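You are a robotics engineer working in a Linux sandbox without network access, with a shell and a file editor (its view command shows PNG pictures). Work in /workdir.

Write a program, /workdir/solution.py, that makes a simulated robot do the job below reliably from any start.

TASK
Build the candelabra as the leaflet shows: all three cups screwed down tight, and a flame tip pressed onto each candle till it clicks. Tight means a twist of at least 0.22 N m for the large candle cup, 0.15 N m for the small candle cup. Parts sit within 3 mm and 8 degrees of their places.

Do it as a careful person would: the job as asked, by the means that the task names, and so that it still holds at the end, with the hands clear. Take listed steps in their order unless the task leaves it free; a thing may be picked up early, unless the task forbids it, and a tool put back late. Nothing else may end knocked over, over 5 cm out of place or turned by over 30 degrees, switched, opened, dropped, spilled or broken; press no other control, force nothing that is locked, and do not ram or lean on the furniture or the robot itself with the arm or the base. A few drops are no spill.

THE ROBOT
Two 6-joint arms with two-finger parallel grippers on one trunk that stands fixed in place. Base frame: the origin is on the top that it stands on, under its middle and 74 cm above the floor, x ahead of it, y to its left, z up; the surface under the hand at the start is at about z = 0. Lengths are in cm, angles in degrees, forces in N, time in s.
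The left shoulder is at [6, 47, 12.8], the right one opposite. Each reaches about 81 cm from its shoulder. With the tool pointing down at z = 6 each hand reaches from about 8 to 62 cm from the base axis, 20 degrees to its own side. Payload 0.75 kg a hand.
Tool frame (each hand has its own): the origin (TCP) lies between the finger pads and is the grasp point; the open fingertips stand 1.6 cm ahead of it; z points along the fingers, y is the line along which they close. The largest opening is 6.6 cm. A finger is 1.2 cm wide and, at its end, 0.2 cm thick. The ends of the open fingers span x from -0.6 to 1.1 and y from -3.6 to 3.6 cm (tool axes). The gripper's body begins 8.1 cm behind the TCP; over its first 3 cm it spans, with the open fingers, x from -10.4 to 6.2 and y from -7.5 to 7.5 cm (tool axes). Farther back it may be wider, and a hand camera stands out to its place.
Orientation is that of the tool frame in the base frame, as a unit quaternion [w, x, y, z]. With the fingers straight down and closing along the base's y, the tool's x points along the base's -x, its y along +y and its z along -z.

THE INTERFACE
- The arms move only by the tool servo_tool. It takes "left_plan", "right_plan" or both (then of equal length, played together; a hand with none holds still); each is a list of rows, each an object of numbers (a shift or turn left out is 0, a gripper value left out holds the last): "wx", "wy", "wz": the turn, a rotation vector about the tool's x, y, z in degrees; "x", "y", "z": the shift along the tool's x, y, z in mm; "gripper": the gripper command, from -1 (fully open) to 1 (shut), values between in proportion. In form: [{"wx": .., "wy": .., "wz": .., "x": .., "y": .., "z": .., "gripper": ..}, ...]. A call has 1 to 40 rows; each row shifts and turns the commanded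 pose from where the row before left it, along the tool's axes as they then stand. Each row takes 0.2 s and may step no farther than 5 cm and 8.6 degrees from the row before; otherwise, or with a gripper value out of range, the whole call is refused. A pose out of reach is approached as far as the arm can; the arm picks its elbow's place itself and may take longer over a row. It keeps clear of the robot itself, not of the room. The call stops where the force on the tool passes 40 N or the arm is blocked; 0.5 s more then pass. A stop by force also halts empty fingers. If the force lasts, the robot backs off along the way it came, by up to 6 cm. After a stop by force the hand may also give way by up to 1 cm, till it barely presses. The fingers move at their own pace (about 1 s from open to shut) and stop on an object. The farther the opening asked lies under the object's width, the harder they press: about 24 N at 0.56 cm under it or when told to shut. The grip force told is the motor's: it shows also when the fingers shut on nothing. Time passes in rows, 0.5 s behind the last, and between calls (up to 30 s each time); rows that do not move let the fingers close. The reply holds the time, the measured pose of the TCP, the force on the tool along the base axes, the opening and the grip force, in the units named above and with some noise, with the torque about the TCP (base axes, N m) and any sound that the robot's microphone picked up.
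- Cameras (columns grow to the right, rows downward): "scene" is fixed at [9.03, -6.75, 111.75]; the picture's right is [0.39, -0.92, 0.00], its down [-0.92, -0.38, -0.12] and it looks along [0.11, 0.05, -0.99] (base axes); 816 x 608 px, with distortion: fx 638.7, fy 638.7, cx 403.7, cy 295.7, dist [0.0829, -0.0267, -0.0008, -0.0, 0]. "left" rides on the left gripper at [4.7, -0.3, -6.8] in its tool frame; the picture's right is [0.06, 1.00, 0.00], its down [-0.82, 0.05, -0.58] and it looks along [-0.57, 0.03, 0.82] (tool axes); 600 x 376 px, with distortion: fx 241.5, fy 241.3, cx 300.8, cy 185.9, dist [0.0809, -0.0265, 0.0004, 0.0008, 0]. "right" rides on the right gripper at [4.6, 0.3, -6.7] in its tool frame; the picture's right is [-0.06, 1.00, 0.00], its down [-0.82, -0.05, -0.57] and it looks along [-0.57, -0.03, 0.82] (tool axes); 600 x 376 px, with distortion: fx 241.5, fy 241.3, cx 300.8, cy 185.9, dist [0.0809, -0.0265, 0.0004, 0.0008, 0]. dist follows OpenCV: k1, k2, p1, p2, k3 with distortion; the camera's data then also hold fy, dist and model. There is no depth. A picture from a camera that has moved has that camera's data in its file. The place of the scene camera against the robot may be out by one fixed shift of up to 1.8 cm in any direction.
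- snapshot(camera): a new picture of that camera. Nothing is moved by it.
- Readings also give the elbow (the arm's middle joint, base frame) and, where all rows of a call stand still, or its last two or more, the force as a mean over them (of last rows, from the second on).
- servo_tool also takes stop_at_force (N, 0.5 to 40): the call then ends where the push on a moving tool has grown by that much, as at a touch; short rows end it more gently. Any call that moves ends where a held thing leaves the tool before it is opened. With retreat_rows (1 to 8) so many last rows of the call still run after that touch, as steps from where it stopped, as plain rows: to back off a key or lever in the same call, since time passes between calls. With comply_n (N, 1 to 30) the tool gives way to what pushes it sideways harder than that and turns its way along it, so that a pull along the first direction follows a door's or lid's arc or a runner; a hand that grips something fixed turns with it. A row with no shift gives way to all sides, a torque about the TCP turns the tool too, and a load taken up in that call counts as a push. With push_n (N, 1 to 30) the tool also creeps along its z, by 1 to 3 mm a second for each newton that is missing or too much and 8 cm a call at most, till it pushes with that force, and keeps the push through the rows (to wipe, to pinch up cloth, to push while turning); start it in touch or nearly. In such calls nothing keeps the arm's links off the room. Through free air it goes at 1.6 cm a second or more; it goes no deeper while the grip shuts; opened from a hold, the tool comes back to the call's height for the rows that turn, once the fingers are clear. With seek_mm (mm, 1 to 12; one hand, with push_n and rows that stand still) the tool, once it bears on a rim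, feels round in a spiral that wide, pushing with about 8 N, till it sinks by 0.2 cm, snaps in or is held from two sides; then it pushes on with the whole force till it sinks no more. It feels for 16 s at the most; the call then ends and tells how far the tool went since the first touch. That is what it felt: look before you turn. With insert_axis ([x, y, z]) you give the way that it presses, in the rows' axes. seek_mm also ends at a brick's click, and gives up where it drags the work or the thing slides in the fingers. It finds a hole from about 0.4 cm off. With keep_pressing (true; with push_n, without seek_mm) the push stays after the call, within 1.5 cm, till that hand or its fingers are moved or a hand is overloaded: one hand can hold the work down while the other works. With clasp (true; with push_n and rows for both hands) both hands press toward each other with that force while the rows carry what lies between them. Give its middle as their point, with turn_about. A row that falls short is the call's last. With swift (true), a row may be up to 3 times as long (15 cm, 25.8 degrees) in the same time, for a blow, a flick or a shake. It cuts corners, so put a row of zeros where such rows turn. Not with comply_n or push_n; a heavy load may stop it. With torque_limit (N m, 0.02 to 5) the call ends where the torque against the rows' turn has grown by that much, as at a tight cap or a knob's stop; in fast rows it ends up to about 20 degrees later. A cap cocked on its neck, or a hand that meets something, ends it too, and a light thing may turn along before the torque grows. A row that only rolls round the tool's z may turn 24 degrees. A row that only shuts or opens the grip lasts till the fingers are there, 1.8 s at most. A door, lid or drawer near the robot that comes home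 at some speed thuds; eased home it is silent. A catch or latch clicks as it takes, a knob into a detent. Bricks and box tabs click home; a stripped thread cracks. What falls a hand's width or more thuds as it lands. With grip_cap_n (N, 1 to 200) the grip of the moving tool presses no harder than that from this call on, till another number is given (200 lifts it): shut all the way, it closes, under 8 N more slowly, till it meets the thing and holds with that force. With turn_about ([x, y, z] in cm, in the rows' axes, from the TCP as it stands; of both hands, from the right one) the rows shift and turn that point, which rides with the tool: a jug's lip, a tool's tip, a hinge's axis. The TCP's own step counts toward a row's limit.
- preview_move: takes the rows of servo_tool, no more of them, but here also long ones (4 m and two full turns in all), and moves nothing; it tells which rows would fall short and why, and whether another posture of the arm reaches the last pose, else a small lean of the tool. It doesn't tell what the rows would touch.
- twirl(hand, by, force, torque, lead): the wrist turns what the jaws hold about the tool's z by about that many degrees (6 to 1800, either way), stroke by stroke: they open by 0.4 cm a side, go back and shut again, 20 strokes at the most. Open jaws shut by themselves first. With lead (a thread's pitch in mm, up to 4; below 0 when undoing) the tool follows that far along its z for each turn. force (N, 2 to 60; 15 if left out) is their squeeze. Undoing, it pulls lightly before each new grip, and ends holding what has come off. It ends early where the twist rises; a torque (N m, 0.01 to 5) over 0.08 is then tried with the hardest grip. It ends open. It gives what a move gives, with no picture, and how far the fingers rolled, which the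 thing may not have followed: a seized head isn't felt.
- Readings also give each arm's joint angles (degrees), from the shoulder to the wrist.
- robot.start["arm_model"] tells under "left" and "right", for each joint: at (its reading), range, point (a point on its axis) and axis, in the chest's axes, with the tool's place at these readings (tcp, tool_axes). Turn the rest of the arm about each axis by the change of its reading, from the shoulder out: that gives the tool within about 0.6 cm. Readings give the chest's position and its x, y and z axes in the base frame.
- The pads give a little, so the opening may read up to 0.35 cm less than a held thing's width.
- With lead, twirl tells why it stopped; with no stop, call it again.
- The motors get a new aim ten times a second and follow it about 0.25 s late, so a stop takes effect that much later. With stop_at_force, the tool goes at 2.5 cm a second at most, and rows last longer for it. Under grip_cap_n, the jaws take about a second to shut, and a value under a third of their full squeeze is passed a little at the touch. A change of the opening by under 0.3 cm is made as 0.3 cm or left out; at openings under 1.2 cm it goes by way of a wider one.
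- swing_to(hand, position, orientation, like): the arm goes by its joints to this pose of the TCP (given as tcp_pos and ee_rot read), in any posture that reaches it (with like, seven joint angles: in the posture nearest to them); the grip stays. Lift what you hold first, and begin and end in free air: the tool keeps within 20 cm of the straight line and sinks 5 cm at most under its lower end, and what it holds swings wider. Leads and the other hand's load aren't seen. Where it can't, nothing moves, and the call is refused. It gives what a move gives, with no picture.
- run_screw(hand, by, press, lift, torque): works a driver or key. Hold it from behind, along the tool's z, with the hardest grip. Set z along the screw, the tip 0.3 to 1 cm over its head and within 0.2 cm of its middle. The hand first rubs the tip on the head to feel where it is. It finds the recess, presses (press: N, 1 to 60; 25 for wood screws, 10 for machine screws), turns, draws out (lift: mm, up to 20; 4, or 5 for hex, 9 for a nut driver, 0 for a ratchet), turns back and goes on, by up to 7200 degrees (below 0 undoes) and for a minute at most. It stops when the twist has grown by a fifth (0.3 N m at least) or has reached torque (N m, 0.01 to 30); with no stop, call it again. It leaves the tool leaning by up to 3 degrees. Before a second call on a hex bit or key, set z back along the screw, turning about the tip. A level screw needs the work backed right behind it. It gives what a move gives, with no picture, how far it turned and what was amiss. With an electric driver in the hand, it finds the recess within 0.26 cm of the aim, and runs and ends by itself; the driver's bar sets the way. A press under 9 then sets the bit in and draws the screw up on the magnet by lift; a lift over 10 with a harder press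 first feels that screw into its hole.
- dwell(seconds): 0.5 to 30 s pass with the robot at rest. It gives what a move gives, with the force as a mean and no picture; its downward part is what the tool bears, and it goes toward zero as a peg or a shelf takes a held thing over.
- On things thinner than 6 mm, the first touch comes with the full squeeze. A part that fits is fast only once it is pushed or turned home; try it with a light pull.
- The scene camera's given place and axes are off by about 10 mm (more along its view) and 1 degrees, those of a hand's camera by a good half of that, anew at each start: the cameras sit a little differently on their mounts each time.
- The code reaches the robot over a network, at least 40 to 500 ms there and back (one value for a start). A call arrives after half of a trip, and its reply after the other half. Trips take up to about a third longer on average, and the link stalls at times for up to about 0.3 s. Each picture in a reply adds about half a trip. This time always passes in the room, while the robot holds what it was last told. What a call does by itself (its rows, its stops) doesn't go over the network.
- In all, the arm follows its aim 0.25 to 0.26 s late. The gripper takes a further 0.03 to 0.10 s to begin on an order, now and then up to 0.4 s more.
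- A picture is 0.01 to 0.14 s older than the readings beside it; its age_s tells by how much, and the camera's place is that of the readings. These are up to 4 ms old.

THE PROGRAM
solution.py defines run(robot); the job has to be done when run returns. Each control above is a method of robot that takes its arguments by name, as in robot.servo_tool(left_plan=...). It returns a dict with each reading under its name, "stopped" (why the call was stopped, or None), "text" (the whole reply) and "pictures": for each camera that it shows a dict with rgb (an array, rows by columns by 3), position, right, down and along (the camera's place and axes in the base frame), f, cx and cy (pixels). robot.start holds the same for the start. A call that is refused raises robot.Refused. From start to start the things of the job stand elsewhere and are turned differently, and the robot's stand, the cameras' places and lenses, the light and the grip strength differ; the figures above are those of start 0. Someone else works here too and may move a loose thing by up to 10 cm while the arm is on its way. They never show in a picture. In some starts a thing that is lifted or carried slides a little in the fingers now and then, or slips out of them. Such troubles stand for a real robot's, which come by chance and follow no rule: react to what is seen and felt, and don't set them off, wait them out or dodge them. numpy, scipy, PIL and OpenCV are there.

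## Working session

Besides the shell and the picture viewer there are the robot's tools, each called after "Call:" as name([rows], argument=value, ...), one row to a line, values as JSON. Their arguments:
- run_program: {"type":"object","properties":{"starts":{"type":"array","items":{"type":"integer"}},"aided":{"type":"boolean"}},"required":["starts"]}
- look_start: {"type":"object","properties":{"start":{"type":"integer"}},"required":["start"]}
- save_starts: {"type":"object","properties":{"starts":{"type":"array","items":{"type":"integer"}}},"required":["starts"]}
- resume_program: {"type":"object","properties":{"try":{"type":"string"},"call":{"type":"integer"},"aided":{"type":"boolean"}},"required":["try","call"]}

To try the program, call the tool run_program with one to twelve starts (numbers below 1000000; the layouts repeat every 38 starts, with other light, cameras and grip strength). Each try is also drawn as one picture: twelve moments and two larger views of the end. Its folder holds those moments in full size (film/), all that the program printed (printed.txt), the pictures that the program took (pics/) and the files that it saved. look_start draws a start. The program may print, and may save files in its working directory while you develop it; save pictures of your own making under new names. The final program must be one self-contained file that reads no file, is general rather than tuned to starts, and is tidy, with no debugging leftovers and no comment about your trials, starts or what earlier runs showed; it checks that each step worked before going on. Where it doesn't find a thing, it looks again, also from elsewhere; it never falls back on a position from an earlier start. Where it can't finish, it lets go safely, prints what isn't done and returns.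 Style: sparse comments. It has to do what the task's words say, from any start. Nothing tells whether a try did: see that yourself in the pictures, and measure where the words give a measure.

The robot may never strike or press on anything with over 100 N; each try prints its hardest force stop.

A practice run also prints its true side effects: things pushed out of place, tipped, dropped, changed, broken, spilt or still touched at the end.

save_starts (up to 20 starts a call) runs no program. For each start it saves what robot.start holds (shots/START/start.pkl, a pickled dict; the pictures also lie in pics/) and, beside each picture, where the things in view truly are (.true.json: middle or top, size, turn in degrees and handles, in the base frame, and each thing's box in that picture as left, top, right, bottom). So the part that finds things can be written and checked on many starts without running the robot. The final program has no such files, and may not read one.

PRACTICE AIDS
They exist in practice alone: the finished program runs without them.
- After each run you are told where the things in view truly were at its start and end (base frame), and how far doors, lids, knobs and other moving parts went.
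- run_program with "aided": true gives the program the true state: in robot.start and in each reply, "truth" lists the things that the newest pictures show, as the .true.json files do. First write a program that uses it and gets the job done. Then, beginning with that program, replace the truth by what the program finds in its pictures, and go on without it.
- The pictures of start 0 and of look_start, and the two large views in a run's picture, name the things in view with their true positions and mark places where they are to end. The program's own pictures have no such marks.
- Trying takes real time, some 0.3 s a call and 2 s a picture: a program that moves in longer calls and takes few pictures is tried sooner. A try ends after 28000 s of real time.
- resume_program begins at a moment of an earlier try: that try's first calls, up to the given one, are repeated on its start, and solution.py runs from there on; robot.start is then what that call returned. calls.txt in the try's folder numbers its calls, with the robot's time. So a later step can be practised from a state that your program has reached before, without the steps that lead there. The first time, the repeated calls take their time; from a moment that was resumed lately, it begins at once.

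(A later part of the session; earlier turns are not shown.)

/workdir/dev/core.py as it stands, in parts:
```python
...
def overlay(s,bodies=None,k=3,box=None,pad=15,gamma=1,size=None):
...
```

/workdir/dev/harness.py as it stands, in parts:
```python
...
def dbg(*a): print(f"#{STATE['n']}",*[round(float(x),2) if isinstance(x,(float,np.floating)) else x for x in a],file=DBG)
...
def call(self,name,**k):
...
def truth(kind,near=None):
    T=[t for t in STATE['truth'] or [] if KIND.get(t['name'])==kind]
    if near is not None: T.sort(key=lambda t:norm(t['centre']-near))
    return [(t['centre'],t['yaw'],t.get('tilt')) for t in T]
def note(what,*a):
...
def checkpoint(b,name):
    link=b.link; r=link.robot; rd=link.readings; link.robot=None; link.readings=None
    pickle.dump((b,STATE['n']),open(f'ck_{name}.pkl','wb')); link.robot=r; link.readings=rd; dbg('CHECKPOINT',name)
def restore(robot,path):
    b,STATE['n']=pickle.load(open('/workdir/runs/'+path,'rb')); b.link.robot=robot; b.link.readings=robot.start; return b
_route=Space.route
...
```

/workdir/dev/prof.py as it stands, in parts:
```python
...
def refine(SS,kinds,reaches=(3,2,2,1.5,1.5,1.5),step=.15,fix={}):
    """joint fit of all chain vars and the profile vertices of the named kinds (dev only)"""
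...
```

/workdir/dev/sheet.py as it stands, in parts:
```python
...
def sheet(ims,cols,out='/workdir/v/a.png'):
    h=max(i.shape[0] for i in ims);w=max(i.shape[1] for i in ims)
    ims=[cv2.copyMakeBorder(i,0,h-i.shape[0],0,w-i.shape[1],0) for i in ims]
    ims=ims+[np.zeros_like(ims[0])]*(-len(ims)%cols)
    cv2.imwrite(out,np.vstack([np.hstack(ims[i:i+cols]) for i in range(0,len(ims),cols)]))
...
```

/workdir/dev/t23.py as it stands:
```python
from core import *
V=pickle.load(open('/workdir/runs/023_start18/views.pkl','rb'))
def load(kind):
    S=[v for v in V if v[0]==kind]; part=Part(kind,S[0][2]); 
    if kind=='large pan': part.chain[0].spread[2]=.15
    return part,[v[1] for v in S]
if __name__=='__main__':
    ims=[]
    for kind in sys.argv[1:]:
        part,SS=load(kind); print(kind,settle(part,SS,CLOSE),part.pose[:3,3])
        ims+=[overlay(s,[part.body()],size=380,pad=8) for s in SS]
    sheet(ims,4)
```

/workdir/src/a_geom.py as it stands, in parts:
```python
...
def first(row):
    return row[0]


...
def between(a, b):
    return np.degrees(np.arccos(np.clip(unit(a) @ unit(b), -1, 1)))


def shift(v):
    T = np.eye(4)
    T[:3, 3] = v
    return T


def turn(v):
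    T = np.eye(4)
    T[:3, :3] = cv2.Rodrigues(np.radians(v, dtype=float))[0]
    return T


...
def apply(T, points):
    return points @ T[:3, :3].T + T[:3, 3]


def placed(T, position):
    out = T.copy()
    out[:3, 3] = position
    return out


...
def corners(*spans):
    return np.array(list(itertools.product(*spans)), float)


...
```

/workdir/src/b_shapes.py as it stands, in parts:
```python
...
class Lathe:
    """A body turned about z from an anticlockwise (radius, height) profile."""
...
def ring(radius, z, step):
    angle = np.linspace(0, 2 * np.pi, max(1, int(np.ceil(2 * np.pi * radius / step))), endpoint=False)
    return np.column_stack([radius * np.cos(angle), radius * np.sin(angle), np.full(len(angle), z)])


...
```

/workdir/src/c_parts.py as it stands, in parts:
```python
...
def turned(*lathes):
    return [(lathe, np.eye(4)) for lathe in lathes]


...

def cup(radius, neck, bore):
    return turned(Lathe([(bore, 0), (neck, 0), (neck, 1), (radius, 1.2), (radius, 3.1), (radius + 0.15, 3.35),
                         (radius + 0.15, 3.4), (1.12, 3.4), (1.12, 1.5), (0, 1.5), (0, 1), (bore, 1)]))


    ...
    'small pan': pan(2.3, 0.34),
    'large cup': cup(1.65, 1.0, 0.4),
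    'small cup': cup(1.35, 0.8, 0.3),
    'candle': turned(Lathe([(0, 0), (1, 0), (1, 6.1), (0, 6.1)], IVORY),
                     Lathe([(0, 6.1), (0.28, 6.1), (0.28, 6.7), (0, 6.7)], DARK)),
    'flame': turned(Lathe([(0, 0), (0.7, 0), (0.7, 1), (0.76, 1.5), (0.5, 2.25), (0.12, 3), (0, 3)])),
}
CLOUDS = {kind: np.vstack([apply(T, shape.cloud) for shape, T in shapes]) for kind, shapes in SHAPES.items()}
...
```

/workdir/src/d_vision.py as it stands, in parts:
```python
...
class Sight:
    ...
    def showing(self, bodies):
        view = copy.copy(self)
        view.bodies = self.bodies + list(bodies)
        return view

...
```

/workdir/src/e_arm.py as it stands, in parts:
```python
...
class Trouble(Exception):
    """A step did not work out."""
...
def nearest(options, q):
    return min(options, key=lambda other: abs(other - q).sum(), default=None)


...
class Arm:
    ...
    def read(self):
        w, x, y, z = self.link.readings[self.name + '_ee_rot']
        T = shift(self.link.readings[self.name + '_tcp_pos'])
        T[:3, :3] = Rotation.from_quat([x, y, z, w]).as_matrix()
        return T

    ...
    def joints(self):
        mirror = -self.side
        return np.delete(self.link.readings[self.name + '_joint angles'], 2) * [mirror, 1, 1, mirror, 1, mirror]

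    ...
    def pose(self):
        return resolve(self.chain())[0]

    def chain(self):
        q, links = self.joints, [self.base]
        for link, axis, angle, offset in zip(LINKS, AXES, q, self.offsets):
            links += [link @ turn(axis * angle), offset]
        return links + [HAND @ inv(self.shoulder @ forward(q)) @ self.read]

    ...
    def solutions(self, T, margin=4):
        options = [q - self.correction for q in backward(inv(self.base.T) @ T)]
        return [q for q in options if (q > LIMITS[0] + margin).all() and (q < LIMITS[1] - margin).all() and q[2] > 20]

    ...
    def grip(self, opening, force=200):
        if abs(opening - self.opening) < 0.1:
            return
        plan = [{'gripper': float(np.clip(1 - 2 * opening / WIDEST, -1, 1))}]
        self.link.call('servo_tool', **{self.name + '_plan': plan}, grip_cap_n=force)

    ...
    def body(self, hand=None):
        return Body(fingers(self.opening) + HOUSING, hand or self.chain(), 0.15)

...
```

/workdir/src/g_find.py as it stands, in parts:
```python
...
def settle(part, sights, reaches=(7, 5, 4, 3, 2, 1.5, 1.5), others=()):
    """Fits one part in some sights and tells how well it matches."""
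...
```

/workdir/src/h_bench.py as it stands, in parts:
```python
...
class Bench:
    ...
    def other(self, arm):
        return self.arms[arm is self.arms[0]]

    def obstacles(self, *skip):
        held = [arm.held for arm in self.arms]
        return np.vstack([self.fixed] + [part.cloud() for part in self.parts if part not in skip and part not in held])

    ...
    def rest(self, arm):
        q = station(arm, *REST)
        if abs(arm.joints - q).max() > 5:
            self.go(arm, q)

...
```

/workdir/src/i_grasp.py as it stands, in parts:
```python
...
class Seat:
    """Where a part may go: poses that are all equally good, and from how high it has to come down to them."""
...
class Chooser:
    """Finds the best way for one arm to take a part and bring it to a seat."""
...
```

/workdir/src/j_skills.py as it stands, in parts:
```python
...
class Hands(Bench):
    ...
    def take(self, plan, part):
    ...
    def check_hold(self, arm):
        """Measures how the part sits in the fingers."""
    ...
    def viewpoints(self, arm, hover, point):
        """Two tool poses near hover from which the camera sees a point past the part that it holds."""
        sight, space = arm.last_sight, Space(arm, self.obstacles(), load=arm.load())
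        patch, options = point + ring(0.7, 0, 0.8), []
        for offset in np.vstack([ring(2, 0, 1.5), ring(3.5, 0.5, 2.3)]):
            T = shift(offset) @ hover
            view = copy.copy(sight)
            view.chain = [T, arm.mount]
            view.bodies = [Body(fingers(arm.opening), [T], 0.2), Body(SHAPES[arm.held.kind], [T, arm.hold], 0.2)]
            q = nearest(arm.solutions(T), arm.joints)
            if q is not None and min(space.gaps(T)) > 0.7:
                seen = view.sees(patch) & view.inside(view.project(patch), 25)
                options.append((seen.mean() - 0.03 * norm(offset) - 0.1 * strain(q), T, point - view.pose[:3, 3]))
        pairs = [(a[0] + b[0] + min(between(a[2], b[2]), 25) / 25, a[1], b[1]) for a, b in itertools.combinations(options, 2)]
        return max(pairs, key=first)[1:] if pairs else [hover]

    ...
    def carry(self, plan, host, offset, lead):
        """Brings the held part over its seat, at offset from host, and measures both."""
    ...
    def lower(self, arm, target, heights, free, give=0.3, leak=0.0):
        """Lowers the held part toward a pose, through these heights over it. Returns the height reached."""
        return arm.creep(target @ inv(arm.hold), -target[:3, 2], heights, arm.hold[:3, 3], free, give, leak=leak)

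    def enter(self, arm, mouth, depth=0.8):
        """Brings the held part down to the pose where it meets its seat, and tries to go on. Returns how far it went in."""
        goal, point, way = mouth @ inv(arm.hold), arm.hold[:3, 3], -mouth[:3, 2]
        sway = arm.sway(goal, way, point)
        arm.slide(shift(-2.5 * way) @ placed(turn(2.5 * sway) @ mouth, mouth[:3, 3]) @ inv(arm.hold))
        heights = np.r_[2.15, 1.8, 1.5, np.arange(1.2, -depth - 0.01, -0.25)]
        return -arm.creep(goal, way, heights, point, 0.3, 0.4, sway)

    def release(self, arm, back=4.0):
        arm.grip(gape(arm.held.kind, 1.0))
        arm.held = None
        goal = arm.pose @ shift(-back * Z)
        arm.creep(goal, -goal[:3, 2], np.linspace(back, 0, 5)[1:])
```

View /workdir/v/a.png

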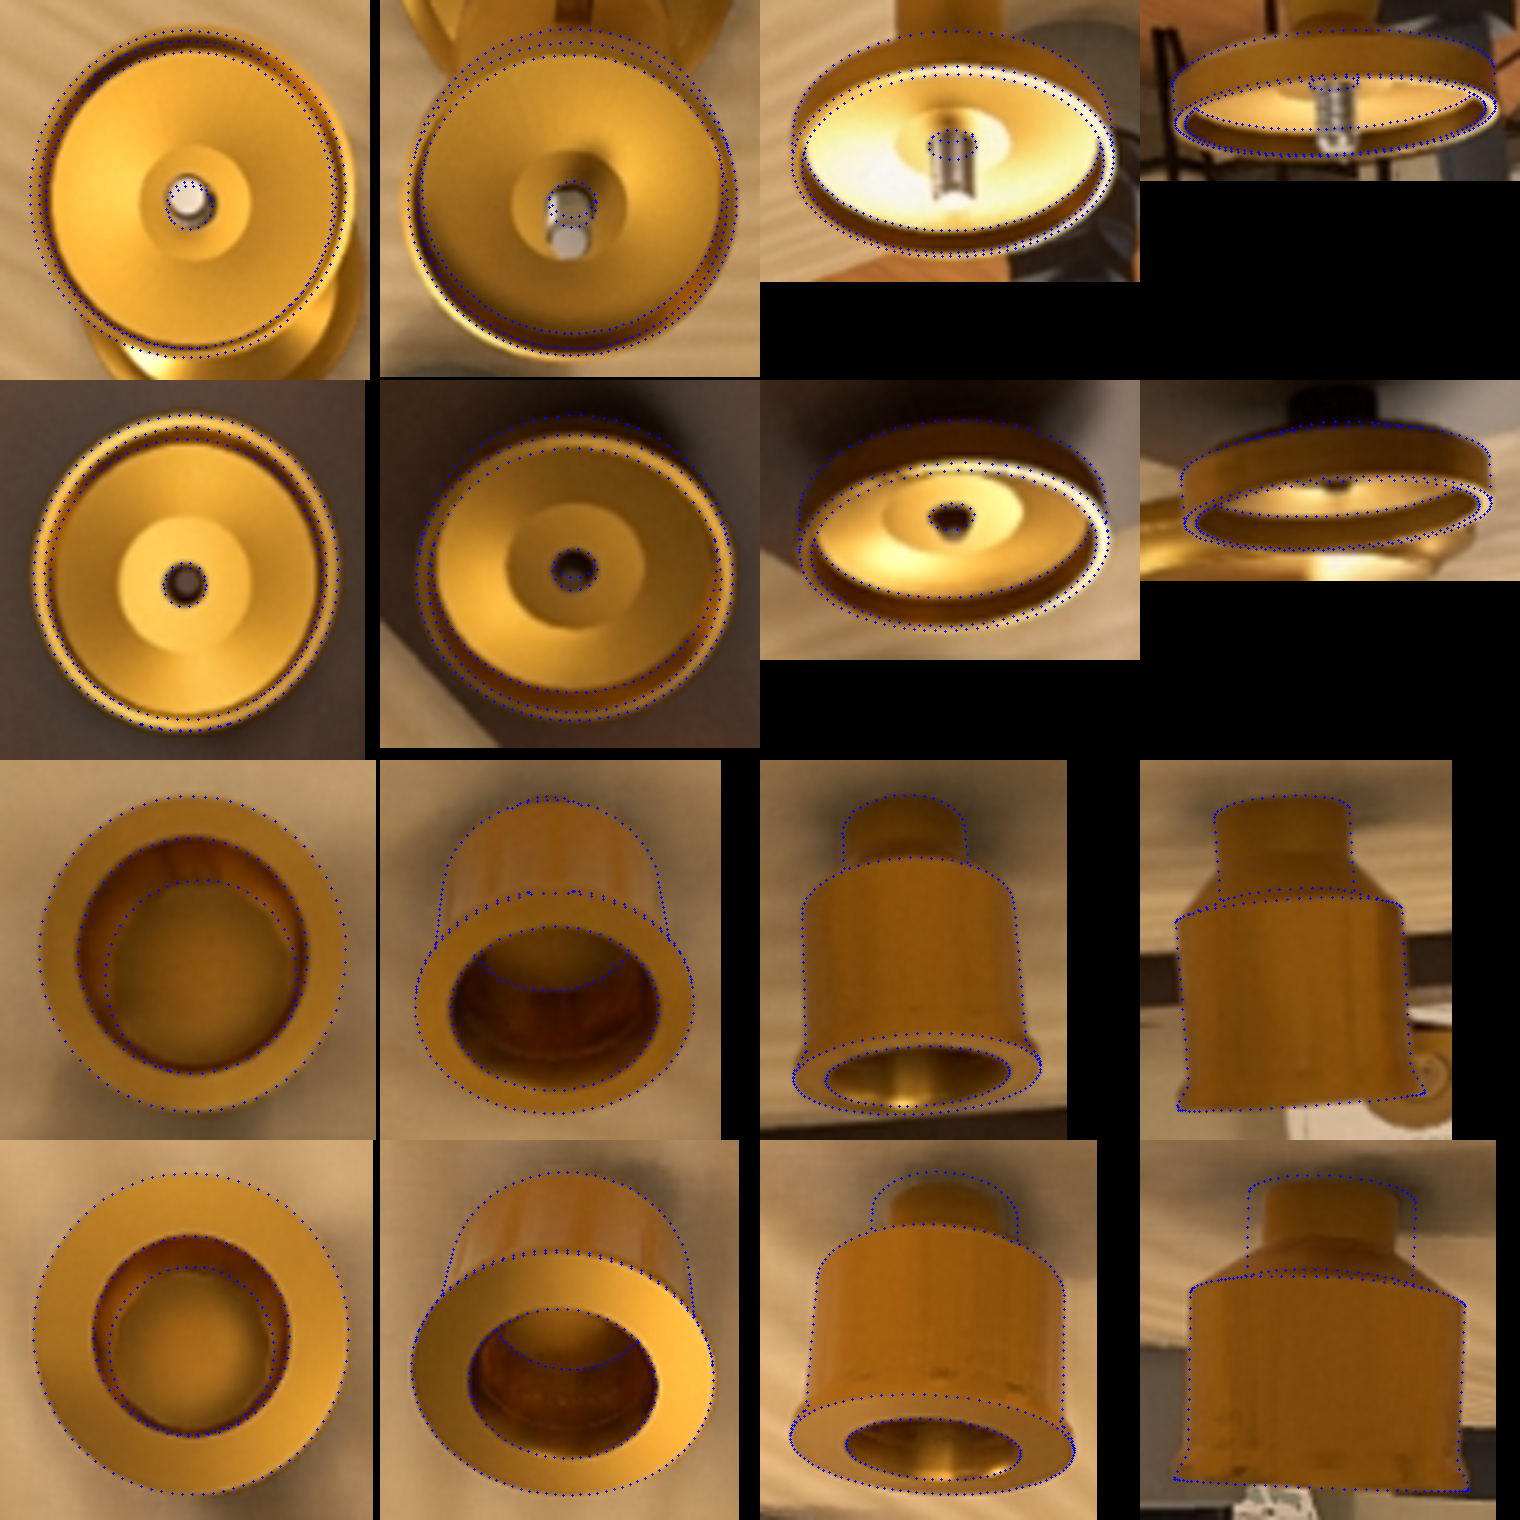

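```bash
cd /workdir; python - <<'E'
p='src/c_parts.py'; s=open(p).read()
s=s.replace("""def cup(radius, neck, bore):
    return turned(Lathe([(bore, 0), (neck, 0), (neck, 1), (radius, 1.2),""","""def cup(radius, bore):
    return turned(Lathe([(bore, 0), (0.8, 0), (0.8, 0.75), (radius, 1.2),""").replace("cup(1.65, 1.0, 0.4)","cup(1.65, 0.4)").replace("cup(1.35, 0.8, 0.3)","cup(1.35, 0.3)")
open(p,'w').write(s)
E
cat > dev/t24.py <<'E'
from t23 import *
from prof import refine
ims=[]
for kind,top in (('large pan',1.08),('small pan',1.08),('small cup',3.4),('large cup',3.4),('candle',None),('flame',3),('arm',None)):
    part,SS=load(kind); part.chain[0].spread[2]=.15; settle(part,SS,CLOSE); b=part.body()
    refine([s.showing([b]) for s in SS],[kind]); print('   ',part.pose[:3,3])
    if kind in('candle','flame','arm'): ims+=[overlay(s,[part.body()],size=380,pad=8) for s in SS]
sheet(ims,4)
E
cd dev; python t24.py
```

```text
edge bias px -0.39
('large pan', 0) (0.40,0.00) (1.05?,0.00) (2.86,0.43?) (2.86,1.06) (2.68,1.06) (2.68,0.60?) (1.05?,0.40?) (0.40,0.40?)
    [21.86 -7.76 18.26]
edge bias px -0.13
('small pan', 0) (0.33,0.00) (1.01?,0.00) (2.30,0.44) (2.30,1.06) (2.12,1.06) (2.12,0.51) (1.05?,0.38?) (0.33,0.38?)
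    [ 34.6  -17.65   2.14]
edge bias px 0.04
('small cup', 0) (0.30?,0.00) (0.79,0.00) (0.79,0.74?) (1.35,1.22) (1.35,3.02?) (1.50,3.30) (1.50,3.42) (1.13,3.42) (1.13,1.50?) (0.00,1.50?) (0.00,1.00?) (0.30?,1.00?)
    [ 17.93 -19.43   0.04]
edge bias px -0.06
('large cup', 0) (0.40?,0.00) (0.78,0.00) (0.78,0.62) (1.66,1.21) (1.66,3.08?) (1.81,3.38?) (1.81,3.42) (1.14,3.42) (1.14,1.49?) (0.00,1.49?) (0.00,1.00?) (0.40?,1.00?)
    [16.79 12.47  0.09]
edge bias px 0.48
('candle', 0) (0.00,0.00) (0.96,0.00) (0.96,6.11) (0.00,6.11)
('candle', 1) (0.00,6.17) (0.27,6.17) (0.27,6.63) (0.00,6.63)
    [ 14.05 -27.34   0.13]
edge bias px -0.15
('flame', 0) (0.00,0.00) (0.71,0.00) (0.71,0.97?) (0.76,1.39?) (0.47?,2.25?) (0.12,3.02) (0.00,3.02)
    [32.42 20.15  2.3 ]
edge bias px 0.12
('arm', 2) (0.00,3.77) (0.46?,3.77) (0.88,4.18) (0.88,5.13) (0.00,5.13)
('arm', 3) (0.00,5.19) (0.27,5.19) (0.27,6.60) (0.00,6.60)
    [10.35 32.83  0.44]
```

View /workdir/v/a.png

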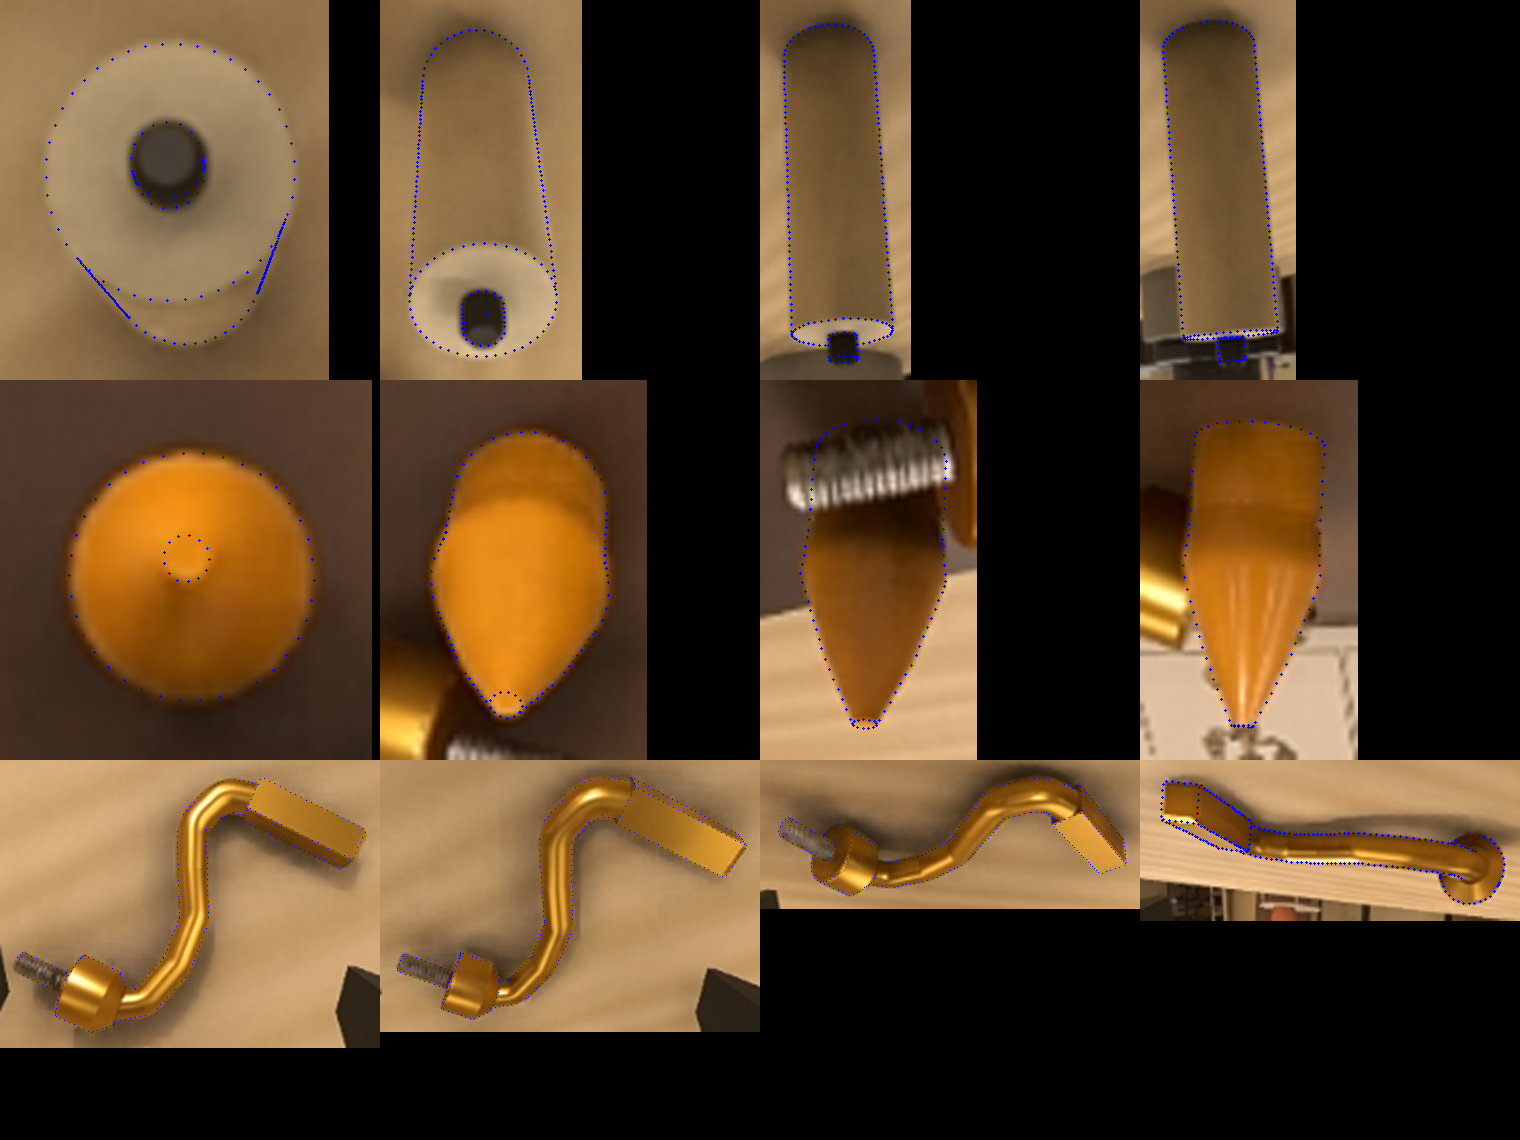

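```bash
cd /workdir; python - <<'E'
p='src/c_parts.py'; s=open(p).read()
s=s.replace("(0.8, 0), (0.8, 0.75), (radius, 1.2), (radius, 3.1), (radius + 0.15, 3.35),","(0.79, 0), (0.79, 0.68), (radius, 1.2), (radius, 3.05), (radius + 0.15, 3.32),")
s=s.replace("(1.12, 3.4), (1.12, 1.5)","(1.13, 3.4), (1.13, 1.5)")
s=s.replace("(1, 6.1), (0, 6.1)], IVORY","(1, 6.15), (0, 6.15)], IVORY").replace("[(0, 6.1), (0.28, 6.1), (0.28, 6.7), (0, 6.7)]","[(0, 6.15), (0.29, 6.15), (0.29, 6.72), (0, 6.72)]")
s=s.replace("(0.76, 1.5), (0.5, 2.25)","(0.76, 1.42), (0.47, 2.25)")
open(p,'w').write(s)
p='src/j_skills.py'; s=open(p).read()
s=s.replace("np.vstack([ring(2, 0, 1.5), ring(3.5, 0.5, 2.3)])","np.vstack([ring(2, 0, 1.5), ring(3.5, 0.5, 2.3), ring(5, 1, 2.6)])")
open(p,'w').write(s)
E
cat > src/k_fetch.py <<'E'
# ---------------------------------------------------------------- bringing parts within reach

SPOTS = corners(range(10, 46, 2), range(-36, 32, 2), [0])
FLAT = shift((-3.6, 3.3, 0.9)) @ turn(Y * -4) @ turn(X * 90) @ shift((0, 0, 0))


def resting(kind, spot):
    """The ways in which a part may be left at a spot on the table."""
    if kind != 'arm':
        return [shift(spot) @ spin for spin in SPINS]
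    flat = turn(Y * -4) @ turn(X * 90) @ shift(-CENTRES[kind])
    flat = shift(-Z * apply(flat, CLOUDS[kind])[:, 2].min()) @ flat
    return [shift(spot) @ spin @ flat for spin in SPINS]


class Fetcher(Hands):
    def choosers(self, part):
        points = self.obstacles(part)
        return [Chooser(arm, part.kind, points) for arm in self.arms]

    def free_spots(self, part, near, count):
        """Open places on the table, spread out, the best first."""
        size = np.ptp(CLOUDS[part.kind][:, 0]) / 2
        room = cKDTree(self.obstacles(part)[:, :2]).query(SPOTS[:, :2])[0] - size
        cost, spots = norm(SPOTS - near, axis=1) / 8 + 12 / room.clip(0.1, 8), []
        for spot in SPOTS[cost.argsort()][:(room > 2.5).sum()]:
            if all(norm(spot - other) > 6 for other in spots):
                spots.append(spot)
        return spots[:count]

    def plan(self, part, seat):
        """The plan that takes a part to its seat, or else to a spot from where it can be taken there."""
        choosers = self.choosers(part)
        direct = cheapest(choosers, part.pose, seat)
        if direct and direct.cost < 8:
            return direct, True
        best, limit = None, direct.cost - 3 if direct else 25
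        for spot in self.free_spots(part, np.array([24, -4, 0]), 6):
            poses = resting(part.kind, spot)
            for group in [[T] for T in poses[::2]] if part.kind == 'arm' else [poses]:
                second = cheapest(choosers, group[0], seat, min(limit, 8))
                opener = second and cheapest(choosers, part.pose, Seat(group), limit - second.cost)
                if opener:
                    best, limit = opener, opener.cost + second.cost
            if best and limit < 8:
                break
        if not best and not direct:
            raise Trouble(f'neither hand can take the {part.kind} to its place')
        return (best, False) if best else (direct, True)

    def set_down(self, plan):
        arm = plan.arm
        part = arm.held
        self.go(arm, nearest(arm.solutions(shift(3 * Z) @ plan.pose @ inv(arm.hold)), plan.put))
        self.check_hold(arm)
        self.lower(arm, plan.pose, (2.2, 1.5, 1, 0.6, 0.3, 0.1, -0.1, -0.3), 0.4, 0.2)
        part.lay(placed(plan.pose, [*(arm.pose @ arm.hold)[:2, 3], plan.pose[2, 3]]))
        self.release(arm)

    def fetch(self, part, seat):
        """Takes a part in a hand that can bring it to its seat."""
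        for _ in range(4):
            plan, direct = self.plan(part, seat)
            note('plan', part.kind, plan.arm.name, direct, plan.cost, between(-plan.grip[:3, 2], Z), plan.fall, plan.pose[:3, 3], plan.pick, plan.put)
            self.rest(self.other(plan.arm))
            self.take(plan, part)
            if direct:
                return plan
            self.set_down(plan)
        raise Trouble(f'the {part.kind} does not come within reach')


def cheapest(choosers, pose, seat, limit=25.0):
    plan = None
    for chooser in choosers:
        plan = chooser.best(pose, seat, plan.cost if plan else limit) or plan
    return plan
E
sed -i '/^FLAT = /d' src/k_fetch.py
python - <<'E'
p='/workdir/dev/harness.py'; s=open(p).read()
s=s.replace("b.link.readings=robot.start; return b","b.link.readings=robot.start; b.__class__=getattr(core,'Builder',Fetcher); return b")
s+='''def brief(r,*more):
    dbg('REPLY',r['stopped'],{k:v for k,v in r.items() if not k.startswith(('left_','right_','chest')) and 'joints allow' not in k and k not in('text','truth','pictures','stopped')},*[(k,r[k]) for k in more])
'''
open(p,'w').write(s)
E
cat > solution.py <<'E'
import sys; sys.path.insert(0,'/workdir/dev')
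from harness import *
def run(robot):
    try:
        STATE['keep']=False; b=restore(robot,'020_start18/ck_large_pan.pkl'); foot=b.parts[0]
        kind,z='large cup',18.53
        part=[p for p in b.parts if p.kind==kind][0]; lead=19.7-z
        seat=Seat([foot.pose@shift(z*Z)@s for s in SPINS],lead,0,(0,))
        plan=b.fetch(part,seat); a=plan.arm; offset=inv(foot.pose)@plan.pose
        b.carry(plan,foot,offset,lead); target=foot.pose@offset
        b.link.call('dwell',seconds=.5); b.tmp=plan,offset,lead; checkpoint(b,'cup_over')
        STATE['creep']=True; went=b.enter(a,target@shift(lead*Z)); STATE['creep']=False
        dbg('in',went,truth(kind),truth('foot'))
        for i in range(5):
            r=b.link.call('twirl',hand=a.name,by=360,force=15,torque=.3,lead=1.5); brief(r,'right_tcp_pos','right_wrist_torque'); dbg(truth(kind),truth('foot'),truth('hub'),a.joints)
            if r['stopped']: break
    except Exception: dbg(traceback.format_exc()); print('failed')
E
```

```text
(no output)
```

Call:
resume_program(try="020_start18", call=352, aided=true)

```text
start 18: the program ran to its end; ended at 714 s after 79 calls; force stops 0; side effects: none; picture: runs/024_start18/film.png
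truly, at the start (base frame, cm): candelabra foot middle [28.2, -1.6, 9.9], turned 121.0 degrees; vase column middle [46.0, 10.9, 2.4], turned 178.0 degrees; column bead middle [10.2, -11.8, 1.0], turned -161.0 degrees; arm hub middle [23.5, 30.1, 1.4], turned 133.0 degrees; upper column middle [52.5, -32.0, 2.8], turned 100.0 degrees; large drip pan middle [35.1, -26.0, 2.6], turned -90.0 degrees; candle arm middle [10.2, 28.3, 0.7], turned -51.0 degrees; small drip pan middle [35.1, -34.5, 2.6], turned -90.0 degrees; candle arm middle [35.8, 15.7, 2.7], turned 150.0 degrees; small drip pan middle [35.1, -17.5, 2.6], turned -90.0 degrees; battery candle middle [39.0, -44.3, 3.4], turned -51.0 degrees; battery candle middle [49.5, -38.3, 3.4], turned -158.0 degrees; battery candle middle [14.3, -27.3, 3.4], turned 142.0 degrees; large candle cup middle [17.1, 12.6, 1.7], turned -109.0 degrees; small candle cup middle [18.1, -19.3, 1.7], turned -80.0 degrees; small candle cup middle [21.5, -45.1, 1.7], turned 165.0 degrees
truly, at the end (base frame, cm): candelabra foot middle [22.1, -7.7, 9.9], turned 113.0 degrees; arm hub middle [22.0, -7.6, 11.2], turned -10.0 degrees; large drip pan middle [22.1, -7.7, 18.8], turned -179.0 degrees; candle arm middle [10.2, 28.3, 0.7], turned -51.0 degrees; small drip pan middle [34.9, -34.6, 2.6], turned -90.0 degrees; candle arm middle [35.8, 15.7, 2.7], turned 150.0 degrees; small drip pan middle [34.8, -17.6, 2.6], turned -90.0 degrees; battery candle middle [39.0, -44.3, 3.4], turned -51.0 degrees; battery candle middle [49.5, -38.3, 3.4], turned -158.0 degrees; battery candle middle [14.3, -27.3, 3.4], turned 142.0 degrees; large candle cup middle [22.1, -7.7, 20.7], turned -76.0 degrees; small candle cup middle [18.1, -19.3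, 1.7], turned -80.0 degrees; small candle cup middle [21.5, -45.1, 1.7], turned 165.0 degrees; flame tip middle [32.4, 34.2, 3.7], turned -89.0 degrees; flame tip middle [32.6, 27.2, 3.7], turned -89.0 degrees; flame tip middle [32.7, 20.2, 3.7], turned -89.0 degrees
```

```bash
cd /workdir; cat runs/024_start18/debug.txt | cut -c1-400
```

```text
#352 plan large cup left False 0.83 0.0 0.0 [34.  2.  0.] [-72.95  12.01 114.39   1.24  52.81 115.97] [-58.56  41.24  64.86   1.27  73.08 -58.64]
#356 resight large cup 0.8 [16.76 12.52  1.7 ] [-0.   -0.    0.13 -0.    0.02  0.  ]
#360 resight large cup 0.81 [16.76 12.5   1.7 ] [-0.   -0.    0.16  0.05  0.09  0.  ]
#366 reached -0.11 (array([ 0.04, -0.03,  0.11]), array([ 0.03, -0.17,  0.03]))
#373 hold large cup 0.76 open 3.25 [ 0.04 -0.01  0.16 -0.17 -0.05  0.  ]
#375 hold large cup 0.88 open 3.25 [-0.   -0.   -0.   -0.13 -0.57  0.  ]
#388 plan large cup right True 1.89 0.0 0.0 [21.77 -7.86 18.68] [ 60.28  50.61  47.41  -0.06  81.53 -13.07] [ 68.03  12.43  75.83   0.31  91.04 -20.37]
#391 resight large cup 0.8 [34.06  2.16  1.7 ] [ 0.    0.    0.02  0.02  0.02 -0.  ]
#395 resight large cup 0.8 [34.04  2.14  1.7 ] [ 0.   -0.    0.08 -0.   -0.04  0.  ]
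#401 reached -0.04 (array([ 0.13, -0.08,  0.04]), array([-0.23, -0.11,  0.3 ]))
#408 hold large cup 0.77 open 3.25 [ 0.03  0.06  0.15  0.38  0.5  -0.  ]
#415 gauge large cup [0.65, 0.24, 0.71, 0.77] hold [-0.   -0.   -0.01  0.03  0.09  0.  ] foot [ 0.1   0.08 -0.01 -0.25 -0.11  0.  ] doubt [0.2  0.2  0.25]
#416 CHECKPOINT cup_over
#419    creep 2.15 left 2.18 lat mm [ 0.26 -0.44 -0.  ] ang [ 2.76  3.03 -0.02] [3.2, 12.6, 4.7]
#420    creep 1.8 left 1.58 lat mm [-0.63 -0.75  0.  ] ang [2.19 2.31 0.05] [4.1, 13.5, 4.6]
#421    creep 1.5 left 1.41 lat mm [-0.28  0.05  0.  ] ang [2.02 1.66 0.04] [4.5, 12.9, 4.8]
#422    creep 1.2 left 1.13 lat mm [ 0.31 -0.32 -0.  ] ang [1.86 1.5  0.04] [3.1, 14.0, 4.0]
#423    creep 0.95 left 0.97 lat mm [0.44 0.67 0.  ] ang [1.13 1.26 0.04] [5.1, 14.3, 4.6]
#424    creep 0.7 left 0.73 lat mm [0.07 0.52 0.  ] ang [ 0.88  1.02 -0.12] [4.4, 13.9, 4.6]
#425    creep 0.45 left 0.45 lat mm [ 0.5  0.1 -0. ] ang [ 0.63  0.78 -0.13] [4.5, 14.2, 3.6]
#426    creep 0.2 left 0.29 lat mm [-0.16 -0.13  0.  ] ang [ 0.22  0.22 -0.13] [2.8, 11.2, 3.8]
#427    creep -0.05 left -0.06 lat mm [ 0.37 -0.06 -0.  ] ang [-0.02 -0.02 -0.13] [4.7, 13.8, 4.6]
#428    creep -0.3 left -0.33 lat mm [ 0.05 -0.24 -0.  ] ang [-0.35 -0.35 -0.13] [3.6, 12.7, 3.3]
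#429    creep -0.55 left -0.64 lat mm [ 0.73 -0.62 -0.  ] ang [-0.67 -0.67 -0.3 ] [2.9, 13.6, 1.1]
#430    creep -0.8 left -0.67 lat mm [ 1.13 -1.26 -0.01] ang [-1.49 -0.66 -0.21] [3.4, 14.3, 4.8]
#430 in 0.67 [([22.1, -7.7, 20.8], 92.0, 0)] [([22.1, -7.7, 9.9], 113.0, 0)]
#431 STOP twirl the force on the tool changed by as much as was asked; the commanded pose is now the measured one
#431 REPLY the force on the tool changed by as much as was asked; the commanded pose is now the measured one {'time': 713.7, 'fingers rolled': 171.0, 'strokes': 3} ('right_tcp_pos', [21.83, -7.47, 22.8]) ('right_wrist_torque', [0.09, -0.11, -0.12])
#431 [([22.1, -7.7, 20.7], -76.0, 0)] [([22.1, -7.7, 9.9], 113.0, 0)] [([22.0, -7.6, 11.2], -10.0, 0)] [ 66.8  13.5  72.4   2.9  94.6 175.2]
```

```bash
cd /workdir; cat > solution.py <<'E'
import sys; sys.path.insert(0,'/workdir/dev')
from harness import *
def run(robot):
    try:
        STATE['keep']=False; b=restore(robot,'024_start18/ck_cup_over.pkl'); foot=b.parts[0]; a=b.arms[1]; kind='large cup'
        for i in range(8):
            r=b.link.call('twirl',hand=a.name,by=360,force=15,torque=.3,lead=1.5); brief(r,'right_tcp_pos','right_wrist_torque','right_force'); dbg(truth(kind),truth('foot'),truth('hub'),a.joints)
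            if i==0: dbg(r['text'])
    except Exception: dbg(traceback.format_exc()); print('failed')
E
```

```text
(no output)
```

Call:
resume_program(try="024_start18", call=430, aided=true)

```text
start 18: the program ran to its end; ended at 728 s after 8 calls; force stops 0; side effects: none; picture: runs/025_start18/film.png
truly, at the start (base frame, cm): candelabra foot middle [28.2, -1.6, 9.9], turned 121.0 degrees; vase column middle [46.0, 10.9, 2.4], turned 178.0 degrees; column bead middle [10.2, -11.8, 1.0], turned -161.0 degrees; arm hub middle [23.5, 30.1, 1.4], turned 133.0 degrees; upper column middle [52.5, -32.0, 2.8], turned 100.0 degrees; large drip pan middle [35.1, -26.0, 2.6], turned -90.0 degrees; candle arm middle [10.2, 28.3, 0.7], turned -51.0 degrees; small drip pan middle [35.1, -34.5, 2.6], turned -90.0 degrees; candle arm middle [35.8, 15.7, 2.7], turned 150.0 degrees; small drip pan middle [35.1, -17.5, 2.6], turned -90.0 degrees; battery candle middle [39.0, -44.3, 3.4], turned -51.0 degrees; battery candle middle [49.5, -38.3, 3.4], turned -158.0 degrees; battery candle middle [14.3, -27.3, 3.4], turned 142.0 degrees; large candle cup middle [17.1, 12.6, 1.7], turned -109.0 degrees; small candle cup middle [18.1, -19.3, 1.7], turned -80.0 degrees; small candle cup middle [21.5, -45.1, 1.7], turned 165.0 degrees
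truly, at the end (base frame, cm): candelabra foot middle [22.1, -7.7, 9.9], turned 113.0 degrees; arm hub middle [22.0, -7.6, 11.2], turned -10.0 degrees; large drip pan middle [22.1, -7.7, 18.8], turned -179.0 degrees; candle arm middle [10.2, 28.3, 0.7], turned -51.0 degrees; small drip pan middle [34.9, -34.6, 2.6], turned -90.0 degrees; candle arm middle [35.8, 15.7, 2.7], turned 150.0 degrees; small drip pan middle [34.8, -17.6, 2.6], turned -90.0 degrees; battery candle middle [39.0, -44.3, 3.4], turned -51.0 degrees; battery candle middle [49.5, -38.3, 3.4], turned -158.0 degrees; battery candle middle [14.3, -27.3, 3.4], turned 142.0 degrees; large candle cup middle [22.1, -7.7, 20.7], turned -77.0 degrees; small candle cup middle [18.1, -19.3, 1.7], turned -80.0 degrees; small candle cup middle [21.5, -45.1, 1.7], turned 165.0 degrees; flame tip middle [32.4, 34.2, 3.7], turned -89.0 degrees; flame tip middle [32.6, 27.2, 3.7], turned -89.0 degrees; flame tip middle [32.7, 20.2, 3.7], turned -89.0 degrees
```

```bash
cd /workdir; cat runs/025_start18/debug.txt | grep -v "^left\|STOP\|^chest" | cut -c1-400
```

```text
#417 REPLY the force on the tool changed by as much as was asked; the commanded pose is now the measured one {'time': 709.6, 'fingers rolled': 171.0, 'strokes': 3} ('right_tcp_pos', [22.26, -7.66, 24.5]) ('right_wrist_torque', [0.13, 0.0, 0.09]) ('right_force', [0.4, 0.2, -2.3])
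#417 [([22.1, -7.7, 20.7], -77.0, 0)] [([22.1, -7.7, 9.9], 113.0, 0)] [([22.0, -7.6, 11.2], -10.0, 0)] [ 66.1  12.9  70.    3.2  96.3 175. ]
#417 time: 709.6
right_tcp_pos: [22.26, -7.66, 24.5]
right_ee_rot: [-0.027, 0.812, 0.583, -0.009]
right_force: [0.4, 0.2, -2.3]
right_wrist_torque: [0.13, 0.0, 0.09]
right_gripper_width: 6.58
right_grasp_force: 0.1
right_joint angles: [66.1, 12.9, 0.0, 70.0, 3.2, 96.3, 175.0]
right_elbow: [11.09, -35.6, 40.72]
stopped: the force on the tool changed by as much as was asked; the commanded pose is now the measured one
fingers rolled: 171.0
strokes: 3
#418 REPLY the jaws are shut, and hold nothing {'time': 714.8, 'fingers rolled': 0.0, 'strokes': 0} ('right_tcp_pos', [22.22, -7.66, 24.61]) ('right_wrist_torque', [0.01, -0.07, 0.0]) ('right_force', [2.6, 4.6, -0.4])
#418 [([22.1, -7.7, 20.7], -77.0, 0)] [([22.1, -7.7, 9.9], 113.0, 0)] [([22.0, -7.6, 11.2], -10.0, 0)] [ 66.1  12.7  70.    3.3  96.2 175. ]
#419 REPLY the jaws are shut, and hold nothing {'time': 717.0, 'fingers rolled': 0.0, 'strokes': 0} ('right_tcp_pos', [22.21, -7.67, 24.62]) ('right_wrist_torque', [0.04, -0.09, -0.03]) ('right_force', [1.0, 3.8, 0.2])
#419 [([22.1, -7.7, 20.7], -77.0, 0)] [([22.1, -7.7, 9.9], 113.0, 0)] [([22.0, -7.6, 11.2], -10.0, 0)] [ 66.1  12.7  70.    3.3  96.2 175. ]
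#420 REPLY the jaws are shut, and hold nothing {'time': 719.1, 'fingers rolled': 0.0, 'strokes': 0} ('right_tcp_pos', [22.21, -7.68, 24.64]) ('right_wrist_torque', [0.07, -0.12, 0.04]) ('right_force', [1.3, 3.5, 0.4])
#420 [([22.1, -7.7, 20.7], -77.0, 0)] [([22.1, -7.7, 9.9], 113.0, 0)] [([22.0, -7.6, 11.2], -10.0, 0)] [ 66.1  12.7  70.    3.3  96.2 175. ]
#421 REPLY the jaws are shut, and hold nothing {'time': 721.3, 'fingers rolled': 0.0, 'strokes': 0} ('right_tcp_pos', [22.2, -7.69, 24.66]) ('right_wrist_torque', [0.06, -0.11, 0.06]) ('right_force', [0.6, 3.6, 0.0])
#421 [([22.1, -7.7, 20.7], -77.0, 0)] [([22.1, -7.7, 9.9], 113.0, 0)] [([22.0, -7.6, 11.2], -10.0, 0)] [ 66.1  12.7  70.    3.4  96.2 175. ]
#422 REPLY the jaws are shut, and hold nothing {'time': 723.5, 'fingers rolled': 0.0, 'strokes': 0} ('right_tcp_pos', [22.18, -7.65, 24.67]) ('right_wrist_torque', [0.01, -0.09, 0.02]) ('right_force', [0.2, 3.1, -0.9])
#422 [([22.1, -7.7, 20.7], -77.0, 0)] [([22.1, -7.7, 9.9], 113.0, 0)] [([22.0, -7.6, 11.2], -10.0, 0)] [ 66.1  12.6  70.    3.4  96.2 175. ]
#423 REPLY the jaws are shut, and hold nothing {'time': 725.7, 'fingers rolled': 0.0, 'strokes': 0} ('right_tcp_pos', [22.18, -7.66, 24.68]) ('right_wrist_torque', [0.02, -0.06, 0.0]) ('right_force', [1.3, 3.4, 0.5])
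#423 [([22.1, -7.7, 20.7], -77.0, 0)] [([22.1, -7.7, 9.9], 113.0, 0)] [([22.0, -7.6, 11.2], -10.0, 0)] [ 66.1  12.6  70.    3.4  96.2 175. ]
#424 REPLY the jaws are shut, and hold nothing {'time': 727.9, 'fingers rolled': 0.0, 'strokes': 0} ('right_tcp_pos', [22.17, -7.66, 24.7]) ('right_wrist_torque', [0.05, -0.1, -0.01]) ('right_force', [1.7, 2.6, 0.5])
#424 [([22.1, -7.7, 20.7], -77.0, 0)] [([22.1, -7.7, 9.9], 113.0, 0)] [([22.0, -7.6, 11.2], -10.0, 0)] [ 66.   12.6  70.    3.4  96.2 175. ]
```

```bash
cd /workdir; cat > solution.py <<'E'
import sys; sys.path.insert(0,'/workdir/dev')
from harness import *
def run(robot):
    try:
        STATE['keep']=False; b=restore(robot,'024_start18/ck_cup_over.pkl'); foot=b.parts[0]; a=b.arms[1]; kind='large cup'
        def show(t): R=b.link.readings; dbg(t,R['stopped'],truth(kind),truth('foot')[0][1],truth('hub')[0][1],truth('large pan'),a.joints[5],R['right_tcp_pos'],R['right_wrist_torque'],R['right_force'],a.opening)
        show('start')
        for k in range(3):
            for i in range(5):
                b.link.call('servo_tool',right_plan=[{'wz':20,'z':.08}]*(2 if k==0 else 3)); show('roll')
                if a.joints[5]>130: break
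            a.grip(4.6); show('open')
            b.link.call('servo_tool',right_plan=[{'wz':-20}]*14); show('back')
            a.grip(0); show('shut')
    except Exception: dbg(traceback.format_exc()); print('failed')
E
```

```text
(no output)
```

Call:
resume_program(try="024_start18", call=430, aided=true)

```text
start 18: the program ran to its end; ended at 668 s after 0 calls; force stops 0; side effects: cd cup mid is still touched; picture: runs/026_start18/film.png
truly, at the start (base frame, cm): candelabra foot middle [28.2, -1.6, 9.9], turned 121.0 degrees; vase column middle [46.0, 10.9, 2.4], turned 178.0 degrees; column bead middle [10.2, -11.8, 1.0], turned -161.0 degrees; arm hub middle [23.5, 30.1, 1.4], turned 133.0 degrees; upper column middle [52.5, -32.0, 2.8], turned 100.0 degrees; large drip pan middle [35.1, -26.0, 2.6], turned -90.0 degrees; candle arm middle [10.2, 28.3, 0.7], turned -51.0 degrees; small drip pan middle [35.1, -34.5, 2.6], turned -90.0 degrees; candle arm middle [35.8, 15.7, 2.7], turned 150.0 degrees; small drip pan middle [35.1, -17.5, 2.6], turned -90.0 degrees; battery candle middle [39.0, -44.3, 3.4], turned -51.0 degrees; battery candle middle [49.5, -38.3, 3.4], turned -158.0 degrees; battery candle middle [14.3, -27.3, 3.4], turned 142.0 degrees; large candle cup middle [17.1, 12.6, 1.7], turned -109.0 degrees; small candle cup middle [18.1, -19.3, 1.7], turned -80.0 degrees; small candle cup middle [21.5, -45.1, 1.7], turned 165.0 degrees
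truly, at the end (base frame, cm): candelabra foot middle [22.1, -7.7, 9.9], turned 113.0 degrees; arm hub middle [22.0, -7.6, 11.2], turned -10.0 degrees; large drip pan middle [22.1, -7.7, 18.8], turned -179.0 degrees; candle arm middle [10.2, 28.3, 0.7], turned -51.0 degrees; small drip pan middle [34.9, -34.6, 2.6], turned -90.0 degrees; candle arm middle [35.8, 15.7, 2.7], turned 150.0 degrees; small drip pan middle [34.8, -17.6, 2.6], turned -90.0 degrees; battery candle middle [39.0, -44.3, 3.4], turned -51.0 degrees; battery candle middle [49.5, -38.3, 3.4], turned -158.0 degrees; battery candle middle [14.3, -27.3, 3.4], turned 142.0 degrees; large candle cup middle [22.1, -7.7, 20.8], turned 92.0 degrees; small candle cup middle [18.1, -19.3, 1.7], turned -80.0 degrees; small candle cup middle [21.5, -45.1, 1.7], turned 165.0 degrees; flame tip middle [32.4, 34.2, 3.7], turned -89.0 degrees; flame tip middle [32.6, 27.2, 3.7], turned -89.0 degrees; flame tip middle [32.7, 20.2, 3.7], turned -89.0 degrees
failed
```

```bash
cd /workdir; cat runs/026_start18/debug.txt | grep -v "^left\|STOP\|^chest" | cut -c1-400
```

```text
#416 Traceback (most recent call last):
  File "solution.py", line 7, in run
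    show('start')
    ~~~~^^^^^^^^^
  File "solution.py", line 6, in show
    def show(t): R=b.link.readings; dbg(t,R['stopped'],truth(kind),truth('foot')[0][1],truth('hub')[0][1],truth('large pan'),a.joints[5],R['right_tcp_pos'],R['right_wrist_torque'],R['right_force'],a.opening)
                                                                   ~~~~~~~~~~~~~^^^
IndexError: list index out of range
```

```bash
cd /workdir; sed -i "s/b.link.readings=robot.start; b.__class__/b.link.readings=robot.start; STATE['truth']=robot.start.get('truth'); b.__class__/" dev/harness.py; sed -i "s/truth('foot')\[0\]\[1\],truth('hub')\[0\]\[1\],truth('large pan')/[t[1] for k in ('foot','hub','large pan') for t in truth(k)]/; s/R\['stopped'\]/R.get('stopped')/" solution.py
```

```text
(no output)
```

Call:
resume_program(try="024_start18", call=430, aided=true)

```text
start 18: the program ran to its end; ended at 704 s after 23 calls; force stops 0; side effects: cd cup mid is still touched; picture: runs/027_start18/film.png
truly, at the start (base frame, cm): candelabra foot middle [28.2, -1.6, 9.9], turned 121.0 degrees; vase column middle [46.0, 10.9, 2.4], turned 178.0 degrees; column bead middle [10.2, -11.8, 1.0], turned -161.0 degrees; arm hub middle [23.5, 30.1, 1.4], turned 133.0 degrees; upper column middle [52.5, -32.0, 2.8], turned 100.0 degrees; large drip pan middle [35.1, -26.0, 2.6], turned -90.0 degrees; candle arm middle [10.2, 28.3, 0.7], turned -51.0 degrees; small drip pan middle [35.1, -34.5, 2.6], turned -90.0 degrees; candle arm middle [35.8, 15.7, 2.7], turned 150.0 degrees; small drip pan middle [35.1, -17.5, 2.6], turned -90.0 degrees; battery candle middle [39.0, -44.3, 3.4], turned -51.0 degrees; battery candle middle [49.5, -38.3, 3.4], turned -158.0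 degrees; battery candle middle [14.3, -27.3, 3.4], turned 142.0 degrees; large candle cup middle [17.1, 12.6, 1.7], turned -109.0 degrees; small candle cup middle [18.1, -19.3, 1.7], turned -80.0 degrees; small candle cup middle [21.5, -45.1, 1.7], turned 165.0 degrees
truly, at the end (base frame, cm): candelabra foot middle [22.1, -7.7, 9.9], turned 112.0 degrees; vase column middle [22.1, -7.7, 5.4], turned -124.0 degrees; arm hub middle [22.0, -7.7, 11.2], turned -10.0 degrees; large drip pan middle [22.1, -7.8, 18.8], turned -179.0 degrees; candle arm middle [10.2, 28.3, 0.7], turned -51.0 degrees; small drip pan middle [34.9, -34.6, 2.6], turned -90.0 degrees; candle arm middle [35.8, 15.7, 2.7], turned 150.0 degrees; small drip pan middle [34.8, -17.6, 2.6], turned -90.0 degrees; battery candle middle [39.0, -44.3, 3.4], turned -51.0 degrees; battery candle middle [49.5, -38.3, 3.4], turned -158.0 degrees; battery candle middle [14.3, -27.3, 3.4], turned 142.0 degrees; large candle cup middle [22.1, -7.8, 20.5], turned 57.0 degrees; small candle cup middle [18.1, -19.3, 1.7], turned -80.0 degrees; small candle cup middle [21.5, -45.1, 1.7], turned 165.0 degrees; flame tip middle [32.4, 34.2, 3.7], turned -89.0 degrees; flame tip middle [32.6, 27.2, 3.7], turned -89.0 degrees
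```

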